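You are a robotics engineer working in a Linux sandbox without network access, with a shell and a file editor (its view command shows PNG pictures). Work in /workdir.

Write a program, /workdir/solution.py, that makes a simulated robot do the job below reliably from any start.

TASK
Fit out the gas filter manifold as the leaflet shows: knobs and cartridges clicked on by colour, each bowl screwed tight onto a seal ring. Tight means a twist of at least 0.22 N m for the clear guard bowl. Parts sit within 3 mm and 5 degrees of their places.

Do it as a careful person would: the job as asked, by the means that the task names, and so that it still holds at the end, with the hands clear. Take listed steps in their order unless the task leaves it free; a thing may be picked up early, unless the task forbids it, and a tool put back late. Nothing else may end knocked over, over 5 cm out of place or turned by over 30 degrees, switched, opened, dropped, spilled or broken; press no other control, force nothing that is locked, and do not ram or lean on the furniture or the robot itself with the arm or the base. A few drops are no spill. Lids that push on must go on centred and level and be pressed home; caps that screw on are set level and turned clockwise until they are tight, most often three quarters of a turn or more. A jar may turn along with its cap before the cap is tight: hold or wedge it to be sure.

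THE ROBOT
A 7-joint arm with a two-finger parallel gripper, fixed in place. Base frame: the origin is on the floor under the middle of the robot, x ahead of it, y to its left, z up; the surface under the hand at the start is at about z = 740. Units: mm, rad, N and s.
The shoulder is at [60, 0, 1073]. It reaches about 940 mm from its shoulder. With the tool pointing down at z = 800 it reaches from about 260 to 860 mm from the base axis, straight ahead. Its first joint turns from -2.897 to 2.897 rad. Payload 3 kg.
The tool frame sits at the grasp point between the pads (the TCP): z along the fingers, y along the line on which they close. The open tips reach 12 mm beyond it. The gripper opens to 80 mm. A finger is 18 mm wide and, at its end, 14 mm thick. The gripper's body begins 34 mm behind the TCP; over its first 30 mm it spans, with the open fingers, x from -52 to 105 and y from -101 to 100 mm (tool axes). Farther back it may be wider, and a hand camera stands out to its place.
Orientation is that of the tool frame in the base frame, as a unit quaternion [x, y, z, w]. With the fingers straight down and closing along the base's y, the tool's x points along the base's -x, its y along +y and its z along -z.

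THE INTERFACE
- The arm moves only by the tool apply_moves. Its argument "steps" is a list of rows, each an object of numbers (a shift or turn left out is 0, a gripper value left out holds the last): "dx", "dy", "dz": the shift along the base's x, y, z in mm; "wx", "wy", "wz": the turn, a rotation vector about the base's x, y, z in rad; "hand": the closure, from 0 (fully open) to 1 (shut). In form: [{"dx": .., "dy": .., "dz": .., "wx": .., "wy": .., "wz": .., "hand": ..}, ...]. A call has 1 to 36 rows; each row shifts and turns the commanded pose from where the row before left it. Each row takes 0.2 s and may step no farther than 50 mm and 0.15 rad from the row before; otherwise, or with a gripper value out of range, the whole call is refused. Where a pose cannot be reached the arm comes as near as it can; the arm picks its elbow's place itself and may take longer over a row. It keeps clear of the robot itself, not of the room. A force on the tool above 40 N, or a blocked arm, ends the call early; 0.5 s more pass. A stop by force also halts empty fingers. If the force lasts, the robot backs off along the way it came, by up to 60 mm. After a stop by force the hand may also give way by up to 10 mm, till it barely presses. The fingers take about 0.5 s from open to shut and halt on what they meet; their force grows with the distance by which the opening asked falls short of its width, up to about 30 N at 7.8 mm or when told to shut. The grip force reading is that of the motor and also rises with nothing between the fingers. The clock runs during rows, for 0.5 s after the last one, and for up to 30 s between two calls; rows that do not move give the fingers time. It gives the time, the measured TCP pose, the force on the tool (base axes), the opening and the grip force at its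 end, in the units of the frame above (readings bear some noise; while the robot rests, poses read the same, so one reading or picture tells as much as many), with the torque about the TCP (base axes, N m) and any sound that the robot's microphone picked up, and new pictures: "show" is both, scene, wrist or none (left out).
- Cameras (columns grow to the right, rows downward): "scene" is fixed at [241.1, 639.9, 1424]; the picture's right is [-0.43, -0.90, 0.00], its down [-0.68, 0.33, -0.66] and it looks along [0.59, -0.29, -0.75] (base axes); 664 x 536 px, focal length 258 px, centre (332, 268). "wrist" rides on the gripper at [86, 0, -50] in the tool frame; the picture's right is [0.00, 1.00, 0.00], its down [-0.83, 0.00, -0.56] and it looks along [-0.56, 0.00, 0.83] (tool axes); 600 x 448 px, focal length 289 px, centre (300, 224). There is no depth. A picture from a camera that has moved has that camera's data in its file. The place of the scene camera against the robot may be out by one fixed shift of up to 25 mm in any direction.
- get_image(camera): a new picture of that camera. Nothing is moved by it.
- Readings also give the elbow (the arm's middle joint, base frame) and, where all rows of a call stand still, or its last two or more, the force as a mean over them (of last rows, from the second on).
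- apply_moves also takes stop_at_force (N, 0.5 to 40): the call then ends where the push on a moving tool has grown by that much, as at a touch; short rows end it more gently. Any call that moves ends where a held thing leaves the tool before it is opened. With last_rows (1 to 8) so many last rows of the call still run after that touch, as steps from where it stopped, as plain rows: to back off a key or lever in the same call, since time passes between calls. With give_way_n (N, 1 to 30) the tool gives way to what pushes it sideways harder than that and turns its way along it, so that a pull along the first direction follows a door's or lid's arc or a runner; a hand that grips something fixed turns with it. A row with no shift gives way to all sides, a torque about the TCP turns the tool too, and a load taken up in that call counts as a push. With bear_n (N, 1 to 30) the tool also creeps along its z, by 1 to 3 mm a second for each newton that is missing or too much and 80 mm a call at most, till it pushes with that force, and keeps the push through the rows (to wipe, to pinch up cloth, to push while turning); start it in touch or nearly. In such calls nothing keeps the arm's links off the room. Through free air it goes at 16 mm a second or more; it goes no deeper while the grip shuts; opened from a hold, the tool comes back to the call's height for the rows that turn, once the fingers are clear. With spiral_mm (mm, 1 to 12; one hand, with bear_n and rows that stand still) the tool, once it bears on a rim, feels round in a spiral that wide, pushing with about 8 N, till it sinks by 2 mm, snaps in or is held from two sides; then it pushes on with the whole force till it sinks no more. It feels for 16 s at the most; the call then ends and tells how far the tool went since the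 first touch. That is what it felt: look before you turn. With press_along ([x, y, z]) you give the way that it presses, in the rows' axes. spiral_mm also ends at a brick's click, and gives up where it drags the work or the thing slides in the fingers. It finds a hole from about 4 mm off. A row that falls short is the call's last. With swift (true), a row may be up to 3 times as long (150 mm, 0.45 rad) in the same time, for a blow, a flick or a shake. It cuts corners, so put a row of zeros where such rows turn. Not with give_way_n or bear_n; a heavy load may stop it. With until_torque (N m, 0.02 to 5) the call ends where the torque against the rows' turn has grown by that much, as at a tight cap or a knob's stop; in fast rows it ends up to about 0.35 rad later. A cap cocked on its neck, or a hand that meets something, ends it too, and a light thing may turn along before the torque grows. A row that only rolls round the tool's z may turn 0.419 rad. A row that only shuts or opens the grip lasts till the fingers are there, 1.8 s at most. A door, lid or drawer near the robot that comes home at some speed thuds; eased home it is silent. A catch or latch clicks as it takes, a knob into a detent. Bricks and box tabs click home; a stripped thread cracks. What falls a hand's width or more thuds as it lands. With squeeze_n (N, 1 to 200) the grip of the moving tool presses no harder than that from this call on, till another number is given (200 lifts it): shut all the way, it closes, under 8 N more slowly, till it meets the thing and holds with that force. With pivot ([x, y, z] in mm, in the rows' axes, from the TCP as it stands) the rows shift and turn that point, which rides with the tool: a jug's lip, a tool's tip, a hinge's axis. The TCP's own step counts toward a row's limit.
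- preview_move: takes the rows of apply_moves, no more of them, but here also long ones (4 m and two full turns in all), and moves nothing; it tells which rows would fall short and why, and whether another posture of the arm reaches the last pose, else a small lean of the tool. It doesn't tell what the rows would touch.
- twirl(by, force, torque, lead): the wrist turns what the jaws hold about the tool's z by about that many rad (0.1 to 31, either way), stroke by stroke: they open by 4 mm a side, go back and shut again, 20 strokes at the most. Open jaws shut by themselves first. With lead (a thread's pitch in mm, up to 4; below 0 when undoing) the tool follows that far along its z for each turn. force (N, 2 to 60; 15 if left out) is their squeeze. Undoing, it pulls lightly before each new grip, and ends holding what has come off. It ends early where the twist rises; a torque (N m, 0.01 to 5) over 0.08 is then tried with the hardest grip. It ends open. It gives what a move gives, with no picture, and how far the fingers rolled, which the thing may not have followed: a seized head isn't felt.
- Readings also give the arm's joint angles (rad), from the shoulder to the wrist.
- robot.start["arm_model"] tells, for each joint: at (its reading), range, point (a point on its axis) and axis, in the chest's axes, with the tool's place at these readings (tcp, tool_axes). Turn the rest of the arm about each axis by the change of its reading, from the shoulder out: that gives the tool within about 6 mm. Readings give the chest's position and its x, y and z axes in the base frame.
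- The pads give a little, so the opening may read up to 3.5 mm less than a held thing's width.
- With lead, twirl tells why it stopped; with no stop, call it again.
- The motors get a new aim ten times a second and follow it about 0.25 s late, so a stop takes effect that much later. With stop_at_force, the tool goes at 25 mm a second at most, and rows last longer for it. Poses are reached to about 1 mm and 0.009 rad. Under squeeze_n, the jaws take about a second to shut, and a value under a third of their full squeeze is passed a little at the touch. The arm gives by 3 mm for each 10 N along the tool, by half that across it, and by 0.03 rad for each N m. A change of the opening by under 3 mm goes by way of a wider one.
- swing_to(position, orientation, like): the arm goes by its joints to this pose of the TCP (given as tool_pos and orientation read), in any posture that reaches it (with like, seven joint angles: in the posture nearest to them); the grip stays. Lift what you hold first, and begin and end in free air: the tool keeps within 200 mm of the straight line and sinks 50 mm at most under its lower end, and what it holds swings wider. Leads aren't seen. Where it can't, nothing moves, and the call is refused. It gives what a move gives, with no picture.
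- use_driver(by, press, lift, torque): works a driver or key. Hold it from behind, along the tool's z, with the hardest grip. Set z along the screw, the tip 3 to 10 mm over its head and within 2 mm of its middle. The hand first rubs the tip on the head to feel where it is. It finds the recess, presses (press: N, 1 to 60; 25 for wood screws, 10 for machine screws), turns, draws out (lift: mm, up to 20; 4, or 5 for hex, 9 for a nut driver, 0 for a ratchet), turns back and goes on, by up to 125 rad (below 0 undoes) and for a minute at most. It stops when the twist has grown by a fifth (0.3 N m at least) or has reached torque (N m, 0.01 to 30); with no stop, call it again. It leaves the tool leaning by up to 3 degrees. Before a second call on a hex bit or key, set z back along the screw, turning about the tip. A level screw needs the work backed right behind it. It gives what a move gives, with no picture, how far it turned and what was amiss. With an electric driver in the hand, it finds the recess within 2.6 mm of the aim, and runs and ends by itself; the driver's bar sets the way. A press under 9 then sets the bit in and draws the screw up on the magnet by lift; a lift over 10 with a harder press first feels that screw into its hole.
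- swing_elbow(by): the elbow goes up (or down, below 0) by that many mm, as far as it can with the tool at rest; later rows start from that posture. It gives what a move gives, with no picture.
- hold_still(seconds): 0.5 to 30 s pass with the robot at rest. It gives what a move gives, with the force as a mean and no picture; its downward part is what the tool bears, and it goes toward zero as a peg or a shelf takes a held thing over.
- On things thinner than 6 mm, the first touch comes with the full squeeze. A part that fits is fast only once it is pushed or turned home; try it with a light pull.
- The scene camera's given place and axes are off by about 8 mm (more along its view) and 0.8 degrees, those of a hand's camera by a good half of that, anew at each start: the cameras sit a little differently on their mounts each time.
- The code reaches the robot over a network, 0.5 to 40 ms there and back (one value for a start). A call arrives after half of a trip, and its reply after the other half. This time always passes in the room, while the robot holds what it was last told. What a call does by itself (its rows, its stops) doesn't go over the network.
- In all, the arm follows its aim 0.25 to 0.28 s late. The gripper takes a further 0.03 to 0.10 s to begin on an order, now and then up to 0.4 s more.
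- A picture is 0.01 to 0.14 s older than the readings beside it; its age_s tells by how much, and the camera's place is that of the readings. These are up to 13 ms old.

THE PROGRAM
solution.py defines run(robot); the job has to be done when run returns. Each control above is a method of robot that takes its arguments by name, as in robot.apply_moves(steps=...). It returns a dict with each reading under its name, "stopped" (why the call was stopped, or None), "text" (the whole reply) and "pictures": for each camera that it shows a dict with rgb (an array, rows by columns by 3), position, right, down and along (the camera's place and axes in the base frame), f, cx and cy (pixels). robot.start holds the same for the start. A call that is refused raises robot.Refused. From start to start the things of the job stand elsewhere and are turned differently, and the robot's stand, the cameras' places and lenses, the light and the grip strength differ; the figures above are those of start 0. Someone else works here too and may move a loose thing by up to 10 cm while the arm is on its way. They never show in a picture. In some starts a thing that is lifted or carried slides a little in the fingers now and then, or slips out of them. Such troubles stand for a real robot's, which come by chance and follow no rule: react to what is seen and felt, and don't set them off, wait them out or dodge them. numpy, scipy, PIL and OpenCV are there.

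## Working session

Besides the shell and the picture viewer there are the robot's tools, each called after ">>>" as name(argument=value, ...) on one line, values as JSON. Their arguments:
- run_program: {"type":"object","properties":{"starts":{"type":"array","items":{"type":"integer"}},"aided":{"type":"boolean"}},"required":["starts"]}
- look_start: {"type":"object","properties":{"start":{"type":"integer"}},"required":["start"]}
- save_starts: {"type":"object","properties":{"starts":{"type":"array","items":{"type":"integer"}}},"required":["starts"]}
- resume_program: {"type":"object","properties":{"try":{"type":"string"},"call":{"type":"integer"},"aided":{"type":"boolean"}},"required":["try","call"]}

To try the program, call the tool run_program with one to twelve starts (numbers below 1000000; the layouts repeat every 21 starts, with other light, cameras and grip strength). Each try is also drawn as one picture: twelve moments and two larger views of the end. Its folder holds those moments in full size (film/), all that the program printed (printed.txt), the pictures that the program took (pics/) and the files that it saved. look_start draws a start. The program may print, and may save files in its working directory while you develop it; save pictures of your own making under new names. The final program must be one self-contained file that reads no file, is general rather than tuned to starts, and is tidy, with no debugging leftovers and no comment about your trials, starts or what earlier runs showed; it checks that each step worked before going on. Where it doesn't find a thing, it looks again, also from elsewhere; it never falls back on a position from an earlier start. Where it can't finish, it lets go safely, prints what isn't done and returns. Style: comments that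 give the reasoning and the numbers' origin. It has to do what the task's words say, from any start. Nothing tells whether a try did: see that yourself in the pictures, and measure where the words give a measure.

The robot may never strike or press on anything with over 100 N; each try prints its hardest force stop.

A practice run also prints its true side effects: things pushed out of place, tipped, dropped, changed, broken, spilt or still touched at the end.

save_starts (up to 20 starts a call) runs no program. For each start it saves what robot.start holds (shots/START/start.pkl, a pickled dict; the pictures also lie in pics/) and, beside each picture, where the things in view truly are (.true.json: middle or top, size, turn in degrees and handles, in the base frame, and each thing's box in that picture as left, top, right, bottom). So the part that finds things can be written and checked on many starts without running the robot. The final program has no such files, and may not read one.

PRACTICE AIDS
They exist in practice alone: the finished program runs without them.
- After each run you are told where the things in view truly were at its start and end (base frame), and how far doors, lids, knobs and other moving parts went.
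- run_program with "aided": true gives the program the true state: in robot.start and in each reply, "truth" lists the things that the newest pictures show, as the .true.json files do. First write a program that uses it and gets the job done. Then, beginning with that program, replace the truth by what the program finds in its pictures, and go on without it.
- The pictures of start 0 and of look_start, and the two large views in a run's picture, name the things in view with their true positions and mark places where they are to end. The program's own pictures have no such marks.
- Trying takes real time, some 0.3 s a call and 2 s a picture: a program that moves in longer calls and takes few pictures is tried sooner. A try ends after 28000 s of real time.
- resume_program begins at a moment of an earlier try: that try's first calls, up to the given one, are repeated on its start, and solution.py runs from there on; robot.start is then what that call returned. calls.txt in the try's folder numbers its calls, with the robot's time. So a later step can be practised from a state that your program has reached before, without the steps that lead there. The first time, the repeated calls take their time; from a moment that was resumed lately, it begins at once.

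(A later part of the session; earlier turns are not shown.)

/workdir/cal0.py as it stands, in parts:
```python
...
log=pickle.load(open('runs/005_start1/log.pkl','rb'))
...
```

>>> run_program(starts=[0,4,5], aided=true)

```text
start 0: the program ran to its end; ended at 38 s after 27 calls; force stops 0; side effects: none; picture: runs/009_start0/film.png
truly, at the start (base frame, mm): black seal ring middle [533.0, 643.0, 760.0], turned -89.0 degrees; black seal ring middle [535.0, 569.0, 760.0], turned -89.0 degrees; black seal ring middle [537.0, 495.0, 760.0], turned -89.0 degrees; blue valve knob middle [567.0, -37.0, 758.0], turned -105.0 degrees; blue oil cartridge middle [702.0, -105.0, 787.0], turned -155.0 degrees; clear guard bowl middle [606.0, 707.0, 799.0], turned 143.0 degrees; orange valve knob middle [532.0, 24.0, 758.0], turned -90.0 degrees; orange water cartridge middle [647.0, -175.0, 787.0], turned -163.0 degrees; clear guard bowl middle [649.0, 627.0, 809.0], turned -49.0 degrees; green valve knob middle [552.0, -199.0, 748.0], turned -77.0 degrees; green oxygen cartridge middle [720.0, 2.0, 753.0], turned 84.0 degrees; clear guard bowl middle [599.0, 388.0, 786.0], turned 174.0 degrees; cartridge board middle [570.0, -50.0, 749.0], turned -90.0 degrees; filter manifold middle [610.0, 260.0, 764.0], turned -90.0 degrees
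truly, at the end (base frame, mm): black seal ring middle [533.0, 643.0, 760.0], turned -89.0 degrees; black seal ring middle [535.0, 569.0, 760.0], turned -89.0 degrees; black seal ring middle [537.0, 495.0, 760.0], turned -89.0 degrees; blue valve knob middle [567.0, -37.0, 758.0], turned -105.0 degrees; blue oil cartridge middle [702.0, -105.0, 787.0], turned -155.0 degrees; clear guard bowl middle [606.0, 707.0, 799.0], turned 143.0 degrees; orange valve knob middle [532.0, 24.0, 758.0], turned -90.0 degrees; orange water cartridge middle [647.0, -175.0, 787.0], turned -163.0 degrees; clear guard bowl middle [649.0, 627.0, 809.0], turned -49.0 degrees; green valve knob middle [552.0, -199.0, 748.0], turned -77.0 degrees; green oxygen cartridge middle [720.0, 2.0, 753.0], turned 84.0 degrees; clear guard bowl middle [599.0, 388.0, 786.0], turned 174.0 degrees; bowl board middle [573.0, 570.0, 751.0], turned -89.0 degrees; filter manifold middle [610.0, 260.0, 764.0], turned -90.0 degrees; teal t-shirt middle [1008.0, 441.0, 794.0]; white laundry tub middle [1010.0, 430.0, 777.0], turned -90.0 degrees
True None [530. 222. 992.] [ 1.3  0.8 -0.9] [ 0.44  0.04 -0.    2.23 -0.    0.92 -0.  ] [0.42 0.04 0.03 2.22 0.   0.92 0.  ] [0.]
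True None [615. 192. 958.] [ 0.6 -0.  -0.1] [ 0.35  0.25 -0.01  2.04 -0.06  0.86 -1.26] [ 0.28  0.26  0.06  2.04 -0.08  0.86 -1.24] [0.]
True None [610. 262. 970.] [ 1.1 -0.6  0.7] [ 0.58  0.39 -0.05  1.79 -0.36  1.17 -0.92] [ 0.5   0.39  0.05  1.79 -0.4   1.18 -0.9 ] [0.]
True None [611. 259. 970.] [ 0.4 -0.6  0.1] [0.3  0.39 0.05 1.79 0.36 1.17 0.92] [ 0.46  0.39 -0.13  1.78  0.44  1.2   0.88] [0.]
True None [561. 307. 958.] [ 1.4 -0.1  0.5] [0.53 0.25 0.01 2.04 0.06 0.86 1.26] [ 0.69  0.26 -0.15  2.03  0.11  0.87  1.22] [0.]
True None [ 592.   33. 1060.] [-0.6 -0.6 -0.9] [ 0.05 -0.02 -0.    2.12  0.05  1.06  1.25] [ 0.42 -0.03 -0.37  2.13  0.04  1.05  1.25] [0.]
True None [ 477.  -51. 1049.] [0.4 0.6 0.8] [-0.12 -0.41  0.    2.59 -0.    0.86 -0.  ] [ 0.4  -0.47 -0.5   2.58 -0.29  0.9   0.23] [0.]
True None [ 602.  -67. 1081.] [1.  0.9 0. ] [-0.12  0.21 -0.    1.73 -0.    1.55 -0.  ] [ 0.43  0.25 -0.61  1.72  0.12  1.56 -0.09] [0.]
True None [ 569. -161. 1060.] [ 1.4  1.  -0.5] [-0.29 -0.02  0.    2.12 -0.05  1.06 -1.25] [ 0.32 -0.02 -0.61  2.12 -0.07  1.06 -1.23] [0.]
True None [ 501.  630. 1048.] [2.8 2.1 0.4] [ 0.98  0.81 -0.01  0.92 -0.04  1.4   1.28] [ 1.12  0.84 -0.29  0.88  0.17  1.42  1.2 ] [0.19]
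True None [ 523.  479. 1049.] [ 2.1 -0.8  1.1] [ 0.8   0.32 -0.    1.72 -0.    1.   -0.  ] [ 0.99  0.33 -0.22  1.71  0.09  1.   -0.05] [0.]
True None [ 572.  530. 1070.] [ 2.1 -1.2  0.7] [ 0.8   0.87 -0.    0.73 -0.    1.69 -0.  ] [ 0.87  0.89 -0.18  0.7   0.13  1.71 -0.04] [0.69]
True None [ 674.  462. 1048.] [ 2.5 -0.8  0.3] [ 0.63  0.81  0.01  0.92  0.04  1.4  -1.28] [ 0.64  0.82 -0.02  0.89  0.06  1.41 -1.28] [0.19]

start 4: the program ran to its end; ended at 36 s after 27 calls; force stops 0; side effects: none; picture: runs/009_start4/film.png
truly, at the start (base frame, mm): black seal ring middle [756.0, 28.0, 760.0], turned -130.0 degrees; black seal ring middle [708.0, -28.0, 760.0], turned -130.0 degrees; black seal ring middle [660.0, -85.0, 760.0], turned -130.0 degrees; blue valve knob middle [279.0, -499.0, 758.0], turned -119.0 degrees; blue oil cartridge middle [404.0, -611.0, 753.0], turned 46.0 degrees; clear guard bowl middle [924.0, -99.0, 762.0], turned 47.0 degrees; orange valve knob middle [281.0, -410.0, 758.0], turned 131.0 degrees; orange water cartridge middle [227.0, -629.0, 787.0], turned -10.0 degrees; clear guard bowl middle [772.0, -104.0, 809.0], turned -158.0 degrees; green valve knob middle [148.0, -508.0, 748.0], turned 148.0 degrees; green oxygen cartridge middle [354.0, -482.0, 797.0], turned 153.0 degrees; clear guard bowl middle [709.0, -156.0, 809.0], turned 140.0 degrees; cartridge board middle [297.0, -509.0, 749.0], turned -135.0 degrees; filter manifold middle [544.0, -318.0, 764.0], turned -135.0 degrees
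truly, at the end (base frame, mm): black seal ring middle [756.0, 28.0, 760.0], turned -130.0 degrees; black seal ring middle [708.0, -28.0, 760.0], turned -130.0 degrees; black seal ring middle [660.0, -85.0, 760.0], turned -130.0 degrees; blue valve knob middle [279.0, -499.0, 758.0], turned -119.0 degrees; blue oil cartridge middle [404.0, -611.0, 753.0], turned 46.0 degrees; clear guard bowl middle [924.0, -99.0, 762.0], turned 47.0 degrees; orange valve knob middle [281.0, -410.0, 758.0], turned 131.0 degrees; orange water cartridge middle [227.0, -629.0, 787.0], turned -10.0 degrees; clear guard bowl middle [772.0, -104.0, 809.0], turned -158.0 degrees; green valve knob middle [148.0, -508.0, 748.0], turned 148.0 degrees; green oxygen cartridge middle [354.0, -482.0, 797.0], turned 153.0 degrees; clear guard bowl middle [709.0, -156.0, 809.0], turned 140.0 degrees; bowl board middle [737.0, -53.0, 751.0], turned -130.0 degrees; filter manifold middle [544.0, -318.0, 764.0], turned -135.0 degrees
True None [ 470. -269.  992.] [ 1.2 -0.5 -1.9] [-0.58 -0.05 -0.    2.33  0.    0.9  -0.  ] [ 0.4  -0.07 -0.97  2.33 -0.07  0.9   0.06] [0.]
True None [ 489. -357.  958.] [-0.3 -0.6 -1.1] [-0.68  0.18 -0.    2.15 -0.06  0.83 -1.26] [ 0.17  0.27 -0.88  2.15  0.22  0.84 -1.46] [0.]
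True None [ 546. -317.  970.] [-0.3  0.4 -0.8] [-0.44  0.31 -0.04  1.92 -0.38  1.13 -0.9 ] [ 0.34  0.46 -0.9   1.93 -0.01  1.08 -1.15] [0.]
True None [ 544. -320.  970.] [-0.5 -0.7 -0.1] [-0.72  0.31  0.04  1.92  0.38  1.13  0.9 ] [ 0.23  0.56 -1.06  1.87  0.82  1.36  0.63] [0.]
True None [ 558. -251.  958.] [ 1.5  0.7 -0.4] [-0.48  0.18  0.    2.15  0.06  0.83  1.26] [ 0.7   0.52 -1.26  2.11  0.66  0.98  0.85] [0.]
True None [ 392. -479. 1060.] [-1.2  1.3  0.5] [-0.98  0.12  0.    1.94  0.05  1.1   1.23] [ 0.27  0.52 -1.43  1.92  0.59  1.23  0.87] [0.]
True None [ 260. -426. 1049.] [-0.2 -0.1  0.3] [-1.13 -0.25 -0.    2.44  0.    0.85 -0.  ] [ 0.97  0.46 -2.16  2.42  0.49  0.95 -0.37] [0.]
True None [ 313. -540. 1081.] [-0.3 -2.1 -0.3] [-1.13  0.37  0.    1.49  0.    1.63 -0.  ] [ 1.23 -0.61 -2.09  1.46 -0.44  1.71  0.3 ] [0.]
True None [ 215. -562. 1060.] [ 0.8 -0.4  0.2] [-1.29  0.12 -0.    1.94 -0.05  1.1  -1.23] [ 0.61 -0.56 -1.7   1.9  -0.64  1.26 -0.84] [0.]
True None [ 755.    5. 1060.] [ 0.6 -0.8  1.6] [-0.01  0.48  0.01  1.41  0.04  1.26  1.22] [ 2.44 -0.72 -2.14  1.38 -0.55  1.36  1.53] [0.]
True None [ 639.  -78. 1049.] [ 0.6 -0.3 -1.4] [-0.13  0.08  0.    2.06  0.    0.9  -0.  ] [ 1.67 -0.53 -1.66  2.02 -0.64  1.05  0.43] [0.]
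True None [ 736.  -91. 1077.] [-1.2  0.4 -0.6] [-0.13  0.64  0.    1.08  0.    1.66 -0.  ] [ 2.44 -0.88 -2.09  1.05 -0.66  1.79  0.3 ] [0.]
True None [ 729. -189. 1060.] [-0.5 -0.7 -0.5] [-0.26  0.48 -0.01  1.41 -0.04  1.26 -1.22] [ 2.07 -0.9  -1.87  1.36 -0.88  1.51 -0.81] [0.]

start 5: the program ran to its end; ended at 38 s after 29 calls; force stops 0; side effects: none; picture: runs/009_start5/film.png
truly, at the start (base frame, mm): blue valve knob middle [488.0, 213.0, 758.0], turned -23.0 degrees; blue oil cartridge middle [641.0, 341.0, 787.0], turned -107.0 degrees; clear guard bowl middle [-12.0, 812.0, 761.0], turned -129.0 degrees; orange valve knob middle [429.0, 225.0, 748.0], turned 114.0 degrees; orange water cartridge middle [698.0, 310.0, 787.0], turned 11.0 degrees; clear guard bowl middle [179.0, 825.0, 799.0], turned 105.0 degrees; green valve knob middle [651.0, 123.0, 748.0], turned 132.0 degrees; green oxygen cartridge middle [582.0, 414.0, 753.0], turned 133.0 degrees; clear guard bowl middle [234.0, 747.0, 799.0], turned -108.0 degrees; cartridge board middle [526.0, 267.0, 749.0], turned -50.0 degrees
truly, at the end (base frame, mm): black seal ring middle [20.0, 696.0, 760.0], turned -44.0 degrees; black seal ring middle [73.0, 644.0, 760.0], turned -44.0 degrees; black seal ring middle [127.0, 593.0, 760.0], turned -44.0 degrees; blue valve knob middle [488.0, 213.0, 758.0], turned -23.0 degrees; blue oil cartridge middle [641.0, 341.0, 787.0], turned -107.0 degrees; clear guard bowl middle [-12.0, 812.0, 761.0], turned -129.0 degrees; orange valve knob middle [429.0, 225.0, 748.0], turned 114.0 degrees; orange water cartridge middle [698.0, 310.0, 787.0], turned 11.0 degrees; clear guard bowl middle [179.0, 825.0, 799.0], turned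 105.0 degrees; green valve knob middle [651.0, 123.0, 748.0], turned 132.0 degrees; green oxygen cartridge middle [582.0, 414.0, 753.0], turned 133.0 degrees; clear guard bowl middle [234.0, 747.0, 799.0], turned -108.0 degrees; bowl board middle [100.0, 671.0, 751.0], turned -44.0 degrees; filter manifold middle [354.0, 509.0, 764.0], turned -45.0 degrees; teal t-shirt middle [507.0, 918.0, 794.0]
True None [ 481.  230. 1060.] [-1.  -0.5 -0.1] [ 0.5  -0.19 -0.    2.31  0.    1.02  0.  ] [ 0.16 -0.2   0.32  2.31  0.08  1.02 -0.06] [0.]
True None [310. 432. 992.] [-0.2  1.8  2.7] [ 1.05 -0.02  0.    2.3   0.    0.91  0.  ] [ 0.44 -0.03  0.61  2.29  0.02  0.92 -0.01] [0.]
True None [397. 456. 958.] [ 0.5 -0.3  0.8] [ 0.95  0.2  -0.01  2.12 -0.06  0.84 -1.26] [ 0.36  0.24  0.6   2.12 -0.24  0.85 -1.14] [0.]
True None [353. 511. 970.] [-0.6  0.7  1.1] [ 1.19  0.33 -0.04  1.88 -0.37  1.14 -0.91] [ 0.65  0.38  0.56  1.86 -0.58  1.23 -0.77] [0.]
True None [356. 509. 970.] [-0.5 -0.6 -0.7] [0.91 0.33 0.04 1.88 0.37 1.14 0.91] [0.59 0.35 0.39 1.89 0.25 1.12 0.99] [0.]
True None [287. 519. 958.] [-0.2 -0.9 -0.6] [1.14 0.2  0.01 2.12 0.06 0.84 1.26] [ 0.77  0.21  0.39  2.12 -0.04  0.83  1.33] [0.]
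True None [ 511.  353. 1060.] [ 1.  -0.9 -2.8] [0.65 0.09 0.   1.98 0.05 1.09 1.24] [0.49 0.1  0.16 1.98 0.04 1.08 1.24] [0.]
True None [ 466.  217. 1049.] [ 0.2  0.8 -2.2] [ 0.49 -0.29 -0.    2.47  0.    0.85  0.  ] [ 0.45 -0.28  0.04  2.47  0.02  0.85 -0.01] [0.]
True None [ 577.  277. 1081.] [-0.  -0.8  0.3] [0.49 0.34 0.   1.54 0.   1.61 0.  ] [ 0.44  0.34  0.05  1.54 -0.01  1.61  0.01] [0.]
True None [ 604.  180. 1060.] [-0.  -0.5  0.4] [ 0.33  0.09 -0.    1.98 -0.05  1.09 -1.24] [ 0.26  0.09  0.08  1.98 -0.06  1.09 -1.23] [0.]
True None [  32.  717. 1060.] [-0.4 -1.  -2.1] [1.59 0.57 0.01 1.28 0.04 1.31 1.22] [ 1.33  0.6   0.38  1.28 -0.17  1.31  1.32] [0.]
True None [ 120.  603. 1049.] [-0.6  1.  -1.5] [ 1.47  0.14  0.    1.97  0.    0.92 -0.  ] [ 0.96  0.17  0.53  1.97 -0.11  0.93  0.08] [0.]
True None [ 129.  701. 1077.] [ 1.1 -1.4 -3.1] [ 1.47  0.78 -0.    0.84 -0.    1.76  0.  ] [ 1.25  0.81  0.43  0.86 -0.27  1.76  0.11] [0.39]
True None [ 227.  697. 1060.] [-0.1  0.1 -0.5] [ 1.35  0.57 -0.01  1.28 -0.04  1.31 -1.22] [ 0.94  0.64  0.59  1.27 -0.39  1.35 -1.04] [0.]
```

```bash
ls /workdir/runs
```

```text
004_start0
005_start1
006_start2
007_start2
008_start2
009_start0
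009_start4
009_start5
```

```bash
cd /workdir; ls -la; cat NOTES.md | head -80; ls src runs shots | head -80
```

```text
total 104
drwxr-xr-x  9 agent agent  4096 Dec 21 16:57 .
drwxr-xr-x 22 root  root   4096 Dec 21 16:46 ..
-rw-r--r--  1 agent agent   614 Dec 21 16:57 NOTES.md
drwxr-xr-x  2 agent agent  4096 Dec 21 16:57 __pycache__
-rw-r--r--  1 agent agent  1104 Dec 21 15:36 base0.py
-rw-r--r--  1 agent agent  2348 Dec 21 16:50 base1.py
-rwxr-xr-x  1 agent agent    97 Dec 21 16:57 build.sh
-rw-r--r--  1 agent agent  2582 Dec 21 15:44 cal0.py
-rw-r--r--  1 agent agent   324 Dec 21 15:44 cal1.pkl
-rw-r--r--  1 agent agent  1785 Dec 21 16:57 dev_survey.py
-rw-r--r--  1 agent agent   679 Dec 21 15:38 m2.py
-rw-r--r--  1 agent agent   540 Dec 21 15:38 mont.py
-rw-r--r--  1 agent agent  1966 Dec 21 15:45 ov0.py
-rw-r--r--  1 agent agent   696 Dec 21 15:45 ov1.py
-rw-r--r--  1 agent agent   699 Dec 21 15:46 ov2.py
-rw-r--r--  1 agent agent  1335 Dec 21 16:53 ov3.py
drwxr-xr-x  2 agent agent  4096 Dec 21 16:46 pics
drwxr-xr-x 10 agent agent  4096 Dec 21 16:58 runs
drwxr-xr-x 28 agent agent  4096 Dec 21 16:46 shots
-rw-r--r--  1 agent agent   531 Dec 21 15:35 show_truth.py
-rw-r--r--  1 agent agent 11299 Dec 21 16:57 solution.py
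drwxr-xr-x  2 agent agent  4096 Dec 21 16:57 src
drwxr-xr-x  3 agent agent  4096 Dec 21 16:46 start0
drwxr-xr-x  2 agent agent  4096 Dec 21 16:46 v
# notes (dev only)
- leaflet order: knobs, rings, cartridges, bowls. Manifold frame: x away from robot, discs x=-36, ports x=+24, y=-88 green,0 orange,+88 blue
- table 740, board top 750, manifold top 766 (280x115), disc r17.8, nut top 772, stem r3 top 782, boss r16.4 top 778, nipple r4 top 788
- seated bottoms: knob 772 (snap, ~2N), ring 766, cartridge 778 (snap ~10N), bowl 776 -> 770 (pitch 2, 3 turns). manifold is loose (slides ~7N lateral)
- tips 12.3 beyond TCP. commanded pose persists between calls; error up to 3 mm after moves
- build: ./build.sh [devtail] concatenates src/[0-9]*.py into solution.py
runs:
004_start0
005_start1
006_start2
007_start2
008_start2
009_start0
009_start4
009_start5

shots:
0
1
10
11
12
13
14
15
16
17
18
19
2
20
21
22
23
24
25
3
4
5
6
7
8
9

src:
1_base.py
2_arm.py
```

```bash
cd /workdir; cat src/1_base.py src/2_arm.py; cat build.sh; cat dev_survey.py
```

```text
import itertools

import cv2
import numpy as np
from scipy import ndimage
from scipy.optimize import least_squares
from scipy.spatial.transform import Rotation

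UP = np.array([0.0, 0.0, 1.0])
DOWN = np.diag([-1.0, 1.0, -1.0])  # fingers down, hand camera on the robot's side
TABLE = 740.0                      # the table top, as the task gives it


class Trouble(Exception):
    """A step did not work; the caller looks again or gives the step up."""


def norm(v):
    return np.linalg.norm(v, axis=-1)


def unit(v):
    v = np.asarray(v, float)
    return v / np.maximum(norm(v), 1e-9)[..., None]


def turn(rotvec):
    return Rotation.from_rotvec(rotvec).as_matrix()


def rotvec(matrix):
    return Rotation.from_matrix(matrix).as_rotvec()


def yawed(angle):
    return turn(np.multiply.outer(angle, UP))


def angle_between(a, b):
    return np.arctan2(norm(np.cross(a, b)), np.sum(a * b, -1))


def swing(a, b):
    """Rotation vector of the shortest turn from direction a to direction b."""
    return unit(np.cross(a, b)) * angle_between(a, b)[..., None]


def across(axis):
    """Two unit vectors square to the axis and to each other."""
    first = unit(np.cross(axis, [0.31, 0.57, 0.76]))  # any direction no part rests in
    return first, np.cross(axis, first)


def ramp(x, low, high):
    return np.clip((x - low) / (high - low), 0, 1)


def grid(*axes):
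    return np.stack(np.meshgrid(*axes, indexing="ij"), -1).reshape(-1, len(axes))


def span(low, high, step):
    """Even steps from low to high, both included, none longer than step."""
    return np.linspace(low, high, int(np.ceil((high - low) / step)) + 1)


# ---------------------------------------------------------------------------
# The arm
# ---------------------------------------------------------------------------

class Kinematics:
    """The arm's own model, for judging many tool poses without moving."""

    def __init__(self, start):
        model = start["arm_model"]
        origin, axes = np.array(start["chest position"]), np.array(start["chest axes"])
        self.zero = np.array(model["at"])
        self.low, self.high = np.array(model["range"]).T
        self.points = origin + np.array(model["point"]) @ axes
        self.axes = unit(np.array(model["axis"]) @ axes)
        self.tcp = origin + np.array(model["tcp"]) @ axes
        self.tool = (np.array(model["tool_axes"]) @ axes).T
        self.shoulder = self.points[0]

    def forward(self, q):
        """Joint points, joint axes, TCP and tool axes for rows of joint angles."""
        R, t = np.tile(np.eye(3), (len(q), 1, 1)), np.zeros((len(q), 3))
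        points, axes = [], []
        for point, axis, angle in zip(self.points, self.axes, (q - self.zero).T):
            points.append(R @ point + t)
            axes.append(R @ axis)
            R = R @ turn(np.outer(angle, axis))
            t = points[-1] - R @ point
        return np.stack(points, 1), np.stack(axes, 1), R @ self.tcp + t, R @ self.tool

    def polar(self, p, R):
        """A pose as (bearing, radius, height, lean x, lean y, roll) about the shoulder.

        Paths that are straight in these keep the arm's shape and never wind the last
        joint past its ends; the roll is unwrapped about the middle of that joint's range.
        """
        offset = p - self.shoulder
        bearing = np.arctan2(offset[..., 1], offset[..., 0])
        local = yawed(-bearing) @ R
        lean = swing(-UP, local[..., 2])
        level = turn(-lean) @ local
        middle = -(self.low[6] + self.high[6]) / 2
        roll = np.arctan2(-level[..., 0, 1], level[..., 1, 1])
        roll = (roll - middle + np.pi) % (2 * np.pi) - np.pi + middle
        return np.stack([bearing, norm(offset[..., :2]), p[..., 2], lean[..., 0], lean[..., 1], roll], -1)

    def pose(self, polar):
        bearing, radius, height, lean_x, lean_y, roll = np.moveaxis(polar, -1, 0)
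        p = np.stack([self.shoulder[0] + radius * np.cos(bearing),
                      self.shoulder[1] + radius * np.sin(bearing), height], -1)
        lean = turn(np.stack([lean_x, lean_y, 0 * roll], -1))
        return p, yawed(bearing) @ lean @ yawed(roll) @ DOWN

    def solve(self, p, R):
        """Elbow-up joint angles for rows of poses, and the strain of each (inf: out of reach)."""
        polar = self.polar(p, R)
        q = np.tile([0, 0.4, 0, 2.0, 0, 0.8, 0], (len(p), 1))
        q[:, 0], q[:, 6] = polar[:, 0], -polar[:, 5]
        for _ in range(30):
            points, axes, tcp, tool = self.forward(q)
            # 300 mm weigh as much as one radian, about the length of a link.
            miss = np.c_[(p - tcp) / 300, rotvec(R @ tool.transpose(0, 2, 1))]
            J = np.concatenate([np.cross(axes, tcp[:, None] - points) / 300, axes], 2)
            inverse = J @ np.linalg.inv(J.transpose(0, 2, 1) @ J + 1e-3 * np.eye(6))
            relax = -q * [0, 0, 0.3, 0, 0.1, 0, 0]  # spare freedom keeps the arm in one plane
            rest = miss - np.einsum("nji,nj->ni", J, relax)
            step = relax + np.einsum("nji,ni->nj", inverse, rest)
            q = q + step / np.maximum(1, np.abs(step).max(1) / 0.35)[:, None]
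            q[:, 3] = np.maximum(q[:, 3], 0.6)  # the elbow is straight at 0.47
            q = np.clip(q, self.low + 0.12, self.high - 0.12)
        room = np.minimum(q - self.low, self.high - q).min(1)
        # With joint 6 near zero the hand lines up with the forearm, and joint 5 may flip.
        strain = (ramp(q[:, 5], 0.4, -0.1) + ramp(q[:, 3], 1.0, 0.6)
                  + ramp(np.abs(q[:, 4]), 0.9, 1.7) + ramp(room, 0.45, 0.12))
        reached = (norm(miss) < 0.006) & (q[:, 5] > -0.15) & (np.abs(q[:, 4]) < 1.8)
        return q, np.where(reached, strain, np.inf)


class Arm:
    """Sends moves, and keeps track of the commanded and the measured pose."""

    def __init__(self, robot):
        self.robot = robot
        self.model = Kinematics(robot.start)
        self.note(robot.start)
        self.take_aim()

    def note(self, reply):
        self.reply = reply
        self.p = np.array(reply["tool_pos"], float)
        self.R = Rotation.from_quat(reply["orientation"]).as_matrix()
        self.width = reply["gripper_width"]
        self.force = np.array(reply.get("mean force", reply["contact_force"]), float)
        self.heard = str(reply.get("heard", ""))
        return reply

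    def take_aim(self):
        """After a stop the robot commands the pose that it measures."""
        self.aim_p, self.aim_R = self.p.copy(), self.R.copy()

    def rows(self, poses):
        p, R, rows = self.aim_p, self.aim_R, []
        for next_p, next_R in poses:
            values = np.r_[next_p - p, rotvec(next_R @ R.T)]
            rows.append(dict(zip(("dx", "dy", "dz", "wx", "wy", "wz"), map(float, values))))
            p, R = next_p, next_R
        return rows

    def follow(self, poses, **options):
        """Runs through the poses, a row each. Returns why it stopped early, or None."""
        heard = ""
        for first in range(0, len(poses), 36):
            piece = poses[first:first + 36]
            self.note(self.robot.apply_moves(steps=self.rows(piece), **options))
            self.heard = heard = heard + self.heard
            if self.reply["stopped"]:
                self.take_aim()
                return self.reply["stopped"]
            self.aim_p, self.aim_R = piece[-1]
        return None

    def line(self, p, R=None, step=30.0, rest=0, **options):
        """Straight to a pose in rows of at most step mm, then so many rows at rest."""
        R = self.aim_R if R is None else R
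        shift, twist = p - self.aim_p, rotvec(R @ self.aim_R.T)
        count = int(max(1, np.ceil(norm(shift) / step), np.ceil(norm(twist) / min(0.12, step / 100))))
        poses = [(self.aim_p + shift * s, turn(twist * s) @ self.aim_R) for s in np.arange(1, count + 1) / count]
        return self.follow(poses + poses[-1:] * rest, **options)

    def shift(self, by, **options):
        return self.line(self.aim_p + by, **options)

    def settle(self, p, R, within=0.5):
        """Joint friction leaves the tool up to 3 mm off: aims beside the pose till it is there."""
        for _ in range(5):
            miss, twist = p - self.p, rotvec(R @ self.R.T)
            if norm(miss) < within and norm(twist) < 0.012 * within:
                break
            if self.line(self.aim_p + 0.8 * miss, turn(0.7 * twist) @ self.aim_R, step=1.5, rest=1):
                raise Trouble("the hand met something")

    def jaws(self, opening, **options):
        closure = float(np.clip(1 - opening / 80, 0, 1))
        self.note(self.robot.apply_moves(steps=[{"hand": closure}], **options))
        if self.reply["stopped"]:
            self.take_aim()

    def can_follow(self, poses):
        """Asks the robot itself, since it picks its own elbow."""
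        stride = int(np.ceil(len(poses) / 35))
        rows = self.rows(poses[stride - 1:-1:stride] + poses[-1:])
        return "would fall short" not in self.robot.preview_move(steps=rows)

    def swing_to(self, p, R):
        """By the joints into the elbow-up posture; only for free air."""
        q, _ = self.model.solve(p[None], R[None])
        try:
            self.note(self.robot.swing_to(position=p.tolist(), like=q[0].tolist(),
                                          orientation=Rotation.from_matrix(R).as_quat().tolist()))
        except self.robot.Refused as refusal:
            raise Trouble(f"the arm cannot get there ({refusal})")
        self.take_aim()


#!/bin/bash
cd /workdir; cat src/[0-9]*.py "$@" > solution.py; python3 -m py_compile solution.py
import pickle
def run(robot):
    arm=Arm(robot); K=arm.model; log=[robot.start]
    def goto(p,R):
        a,b=K.polar(arm.aim_p,arm.aim_R),K.polar(p,R)
        s=np.linspace(0,1,50)[:,None]; P,Q=K.pose(a+(b-a)*s)
        n=int(max(1,np.ceil(norm(np.diff(P,axis=0)).max()*49/45),np.ceil(norm(rotvec(Q[1:]@Q[:-1].transpose(0,2,1))).max()*49/.14)))
        P,Q=K.pose(a+(b-a)*np.arange(1,n+1)[:,None]/n); poses=list(zip(P,Q))
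        ok=arm.can_follow(poses)
        st=arm.follow(poses+poses[-1:]*2,show='wrist'); log.append(arm.reply)
        q,strain=K.solve(p[None],R[None])
        print(ok,st,np.round(p),np.round(arm.p-p,1),np.round(q[0],2),np.round(arm.reply['joint angles'],2),np.round(strain,2))
    def vantage(target,heading,pitch,dist):
        for extra in np.arange(0,1,.1):
            R=yawed(heading)@turn([0,0.597-pitch-extra,0])@DOWN
            p=target-R@(np.array([86,0,-51])+dist*np.array([-.562,0,.827]))
            if K.solve(p[None],R[None])[1][0]<1.0: return goto(p,R)
        print('no view')
    arm.line(np.r_[arm.p[:2],max(arm.p[2],1040)])
    m=[t for t in robot.start['truth'] if 'manifold' in t['name']]
    for b in (0.5,1.0,-0.5):
        if m: break
        goto(*K.pose(np.array([b,480,1060,0,0,0]))); m=[t for t in arm.reply['truth'] if 'manifold' in t['name']]
    yaw=np.radians(m[0]['yaw']+90); c=np.r_[m[0]['centre'][:2],740]
    M=lambda x,y,z: c+yawed(yaw)@[x,y,z]
    bearing=lambda p: np.arctan2(p[1],p[0]-60)
    T=M(0,0,26)
    for h,pi,d in [(0,.55,330),(1.2,.55,290),(1.2,.2,290),(-1.2,.2,290),(-1.2,.55,290)]: vantage(T,bearing(T)+h,pi,d)
    for y in(-330,330):
        T=M(20,y,60)
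        for h,pi,d in [(-1.1,.55,370),(0,.7,380),(0,.25,370),(1.1,.55,370)]: vantage(T,bearing(T)+h,pi,d)
    pickle.dump(log,open('log.pkl','wb'))
```

```bash
cd /workdir; cat m2.py mont.py show_truth.py cal0.py; ls runs/009_start0 runs/009_start0/*; python3 - <<'E'
import pickle
L=pickle.load(open('runs/009_start0/log.pkl','rb'))
print(len(L)); print(L[1].keys()); print(L[1]['truth'][:30]); print({k:(v if k!='rgb' else v.shape) for k,v in L[1]['pictures']['wrist'].items()})
E
```

```text
import sys
from PIL import Image, ImageDraw
# usage: m2.py out cols scale dir idx...  (wrist pictures turned upright)
out=sys.argv[1]; cols=int(sys.argv[2]); sc=float(sys.argv[3]); d=sys.argv[4]
import glob
ims=[]
for k in sys.argv[5:]:
    f=glob.glob(f'{d}/pics/{int(k):03d}_*.png'); f=[x for x in f if 'wrist' in x] or f
    im=Image.open(f[0]).convert('RGB')
    if 'wrist' in f[0]: im=im.rotate(180)
    im=im.resize((int(600*sc),int(448*sc)),Image.LANCZOS); ImageDraw.Draw(im).text((3,3),k,fill=(255,255,0)); ims.append(im)
w,h=ims[0].size
W=Image.new('RGB',(w*cols,h*((len(ims)+cols-1)//cols)))
for k,im in enumerate(ims): W.paste(im,((k%cols)*w,(k//cols)*h))
W.save(out)
import sys
from PIL import Image, ImageDraw
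out=sys.argv[1]; cols=int(sys.argv[2]); sc=float(sys.argv[3]); fs=sys.argv[4:]
ims=[Image.open(f).convert('RGB') for f in fs]
w=int(max(i.size[0] for i in ims)*sc); h=int(max(i.size[1] for i in ims)*sc)
W=Image.new('RGB',(w*cols,h*((len(ims)+cols-1)//cols)))
for k,im in enumerate(ims):
    im=im.resize((int(im.size[0]*sc),int(im.size[1]*sc)),Image.LANCZOS)
    ImageDraw.Draw(im).text((3,3),'/'.join(fs[k].split('/')[-3:]),fill=(255,255,0))
    W.paste(im,((k%cols)*w,(k//cols)*h))
W.save(out)
import json,sys,pickle
for s in map(int,sys.argv[1:]):
    d=pickle.load(open(f'shots/{s}/start.pkl','rb'))
    print('--',s,d['tool_pos'],d['orientation'],d['pictures']['scene']['position'],d['pictures']['scene']['along'], d['pictures']['scene']['f'],d['pictures']['wrist']['f'], d['chest position'])
    th=json.load(open(f'shots/{s}/pics/000_scene.true.json'))['things']
    for t in sorted(th,key=lambda t:t['name'].split()[-1]):
        print('  ',t['name'].ljust(24),t['centre'],t['size'],t['yaw'],t['tilt'],t['foot_top_z'])
import pickle,numpy as np,cv2,sys
from scipy.spatial.transform import Rotation as Rot
from scipy.optimize import least_squares
from scipy.ndimage import map_coordinates
log=pickle.load(open('runs/005_start1/log.pkl','rb'))
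np.set_printoptions(precision=3,suppress=True,linewidth=160)
def camof(o):
    c=o['pictures']['wrist']; C=np.array([c['right'],c['down'],c['along']]).T
    return np.array(c['position']),Rot.from_matrix(C).as_matrix(),c
def proj(X,o,cal):
    p,C,c=camof(o)
    Y=(X-p)@C; Y=(Y-cal[:3])@Rot.from_rotvec(cal[3:6]).as_matrix()
    u=Y[:,:2]/Y[:,2:]; u=u*(1+cal[7]*(u**2).sum(1,keepdims=True))
    return u*c['f']*(1+cal[6])+[c['cx']-.5+cal[8],c['cy']-.5+cal[9]]
ang=np.linspace(0,2*np.pi,48,endpoint=False); U=np.c_[np.cos(ang),np.sin(ang),0*ang]
def disc(g,k): return np.array([g[2*k],g[2*k+1],g[6]])+g[7]*U
def edges(o,g,cal,k,L):
    im=o['pictures']['wrist']['rgb'].astype(np.float32)
    X=disc(g,k); u=proj(X,o,cal); t=np.roll(u,-1,0)-np.roll(u,1,0); n=np.c_[t[:,1],-t[:,0]]; n/=np.linalg.norm(n,axis=1,keepdims=True)
    if np.sum(n*(u-u.mean(0)))<0:n=-n
    s=np.arange(-L,L+.01,.25); P=u[:,None]+n[:,None]*s[None,:,None]
    if P.min()<0 or P[...,0].max()>599 or P[...,1].max()>310: return None
    pr=np.stack([map_coordinates(im[...,c],[P[...,1],P[...,0]],order=1) for c in range(3)],-1)
    ch=pr-pr.mean(-1,keepdims=True); d=[np.array([-1,2,-1.]),np.array([1,0,-1.]),np.array([-1,0,1.])][k]
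    ch=ch@d; gr=-(ch[:,4:]-ch[:,:-4]); gr=cv2.GaussianBlur(gr,(9,1),2); i=gr.argmax(1).clip(1,gr.shape[1]-2); r=np.arange(len(i))
    a,b,c=gr[r,i-1],gr[r,i],gr[r,i+1]; e=s[i+2]+.25*np.clip(.5*(a-c)/(a-2*b+c-1e-9),-1,1)
    return u+n*e[:,None],n
if __name__=='__main__':
  g=np.array([530,120,530,210,530,300,768,18.]); cal=np.zeros(10)
  for free in ([0,1,2,3,4,5],[0,1,2,3,4,5,6,7],[0,1,2,3,4,5,6,7,8,9],[0,1,2,3,4,5]):
    cal[6:]=0
    for L in (12,8,4,3):
        E=[(o,k,edges(o,g,cal,k,L)) for o in log[:15] for k in range(3)]; E=[e for e in E if e[2] is not None]
        def res(x):
            c=cal.copy(); c[free]=x[8:]
            return np.concatenate([((proj(disc(x[:8],k),o,c)-e[0])*e[1]).sum(1) for o,k,e in E])
        r=least_squares(res,np.r_[g,cal[free]],loss='soft_l1',f_scale=.3,x_scale='jac'); g=r.x[:8]; cal[free]=r.x[8:]
    print(g,cal*[1,1,1,1e3,1e3,1e3,1e3,1e3,1,1],np.median(abs(r.fun)))
  for (o,k,e),rr in zip(E,r.fun.reshape(len(E),-1)):
    print([i for i in range(15) if log[i] is o][0],k,np.linalg.lstsq(np.c_[e[1],np.ones(48)],rr,rcond=None)[0],end=' | ' if k<2 else '\n')
  pickle.dump((g,cal),open('cal1.pkl','wb'))
runs/009_start0/calls.txt
runs/009_start0/film.png
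runs/009_start0/log.pkl
runs/009_start0/printed.txt
runs/009_start0/solution.py

runs/009_start0:
calls.txt
film
film.png
log.pkl
pics
printed.txt
solution.py

runs/009_start0/film:
00_0s.png
01_6s.png
02_6s.png
03_12s.png
04_12s.png
05_19s.png
06_19s.png
07_30s.png
08_30s.png
09_35s.png
10_35s.png
11_38s.png

runs/009_start0/pics:
000_scene.json
000_scene.png
000_wrist.json
000_wrist.png
003_wrist.json
003_wrist.png
005_wrist.json
005_wrist.png
008_wrist.json
008_wrist.png
010_wrist.json
010_wrist.png
013_wrist.json
013_wrist.png
015_wrist.json
015_wrist.png
017_wrist.json
017_wrist.png
020_wrist.json
020_wrist.png
022_wrist.json
022_wrist.png
024_wrist.json
024_wrist.png
027_wrist.json
027_wrist.png
029_wrist.json
029_wrist.png
032_wrist.json
032_wrist.png
14
dict_keys(['stopped', 'text', 't', 'tool_pos', 'orientation', 'contact_force', 'mean force', 'ft_torque', 'gripper_width', 'gripper_force', 'joint angles', 'elbow', "joints allow a turn about the tool's z of", 'chest position', 'chest axes', 'truth', 'pictures'])
[{'name': 'black seal ring', 'centre': [533.0, 643.0, 760.0], 'size': [43.0, 43.0, 4.0], 'yaw': -89.0, 'tilt': 0, 'foot_top_z': [758.0, 762.0]}, {'name': 'black seal ring', 'centre': [535.0, 569.0, 760.0], 'size': [43.0, 43.0, 4.0], 'yaw': -89.0, 'tilt': 0, 'foot_top_z': [758.0, 762.0]}, {'name': 'black seal ring', 'centre': [537.0, 495.0, 760.0], 'size': [43.0, 43.0, 4.0], 'yaw': -89.0, 'tilt': 0, 'foot_top_z': [758.0, 762.0]}, {'name': 'blue valve knob', 'centre': [567.0, -37.0, 758.0], 'size': [25.0, 25.0, 17.0], 'yaw': -105.0, 'tilt': 0, 'foot_top_z': [750.0, 767.0]}, {'name': 'blue oil cartridge', 'centre': [702.0, -105.0, 787.0], 'size': [26.0, 26.0, 95.0], 'yaw': -155.0, 'tilt': 0, 'foot_top_z': [740.0, 835.0]}, {'name': 'clear guard bowl', 'centre':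 [606.0, 707.0, 799.0], 'size': [45.0, 45.0, 119.0], 'yaw': 143.0, 'tilt': 0, 'foot_top_z': [740.0, 859.0]}, {'name': 'orange valve knob', 'centre': [532.0, 24.0, 758.0], 'size': [25.0, 25.0, 17.0], 'yaw': -90.0, 'tilt': 0, 'foot_top_z': [750.0, 767.0]}, {'name': 'orange water cartridge', 'centre': [647.0, -175.0, 787.0], 'size': [26.0, 26.0, 95.0], 'yaw': -163.0, 'tilt': 0, 'foot_top_z': [740.0, 835.0]}, {'name': 'clear guard bowl', 'centre': [649.0, 627.0, 809.0], 'size': [45.0, 45.0, 119.0], 'yaw': -49.0, 'tilt': 0, 'foot_top_z': [750.0, 869.0]}, {'name': 'green valve knob', 'centre': [552.0, -199.0, 748.0], 'size': [25.0, 25.0, 17.0], 'yaw': -77.0, 'tilt': 0, 'foot_top_z': [740.0, 757.0]}, {'name': 'green oxygen cartridge', 'centre': [720.0, 2.0, 753.0], 'size': [26.0, 26.0, 95.0], 'yaw': 84.0, 'tilt': 90, 'foot_top_z': [737.0, 768.0]}, {'name': 'clear guard bowl', 'centre': [599.0, 388.0, 786.0], 'size': [45.0, 45.0, 119.0], 'yaw': 174.0, 'tilt': 89, 'foot_top_z': [759.0, 813.0]}, {'name': 'filter manifold', 'centre': [610.0, 260.0, 764.0], 'size': [310.0, 115.0, 48.0], 'yaw': -90.0, 'tilt': 0, 'foot_top_z': [740.0, 788.0]}, {'name': 'cartridge board', 'centre': [570.0, -50.0, 749.0], 'size': [220.0, 170.0, 19.0], 'yaw': -90.0, 'tilt': 0, 'foot_top_z': [740.0, 759.0]}, {'name': 'gas filter leaflet', 'centre': [885.0, 63.0, 873.0], 'size': [420.0, 193.0, 265.0], 'yaw': -100.0, 'tilt': 0, 'foot_top_z': [740.0, 1005.0]}, {'name': 'bowl board', 'centre': [573.0, 570.0, 751.0], 'size': [220.0, 170.0, 22.0], 'yaw': -89.0, 'tilt': 0, 'foot_top_z': [740.0, 762.0]}]
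{'position': array([ 455.3,  187.3, 1046.6]), 'right': array([-0.4256,  0.9049,  0.001 ]), 'down': array([0.7726, 0.3629, 0.521 ]), 'along': array([ 0.4711,  0.2225, -0.8536]), 'f': 288.8, 'cx': 300.0, 'cy': 224.0, 'age_s': 0.047, 'rgb': (448, 600, 3)}
```

>>> look_start(start=0)

```text
t: 0.0
tool_pos: [391.3, 77.6, 1090.2]
orientation: [0.0, 1.0, 0.0, 0.0]
contact_force: [0.3, 0.2, -0.5]
ft_torque: [0.0, 0.01, 0.0]
gripper_width: 79.9
gripper_force: 0.0
joint angles: [0.274, -0.677, -0.038, 2.648, -0.026, 1.171, 0.253]
elbow: [-67.8, -40.5, 1369.0]
chest position: [0.0, 0.0, 1073.1]
chest axes: [[1.0, 0.0004, 0.0], [-0.0004, 1.0, 0.0], [0.0, 0.0, 1.0]]
pictures: runs/010_start0/pics/000_scene.png, runs/010_start0/pics/000_wrist.png
```

View /workdir/runs/010_start0/pics/000_scene.png

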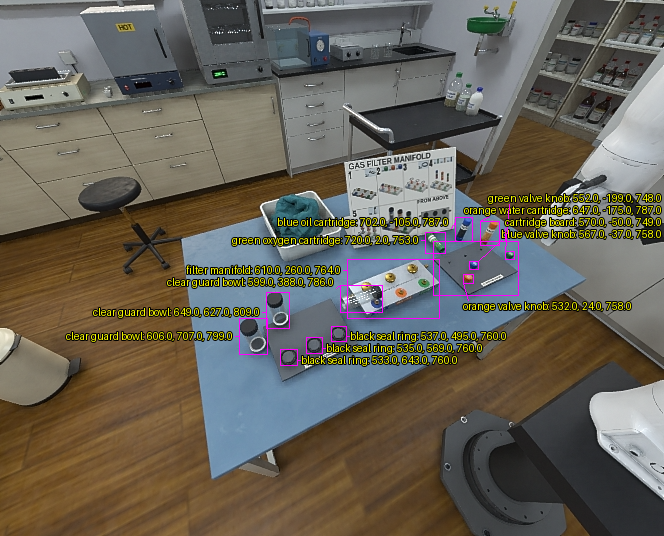

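```bash
cd /workdir; python3 m2.py v/a.png 3 1.0 runs/009_start0 3 8 10 15 17 20 22 24 27
```

```text
(no output)
```

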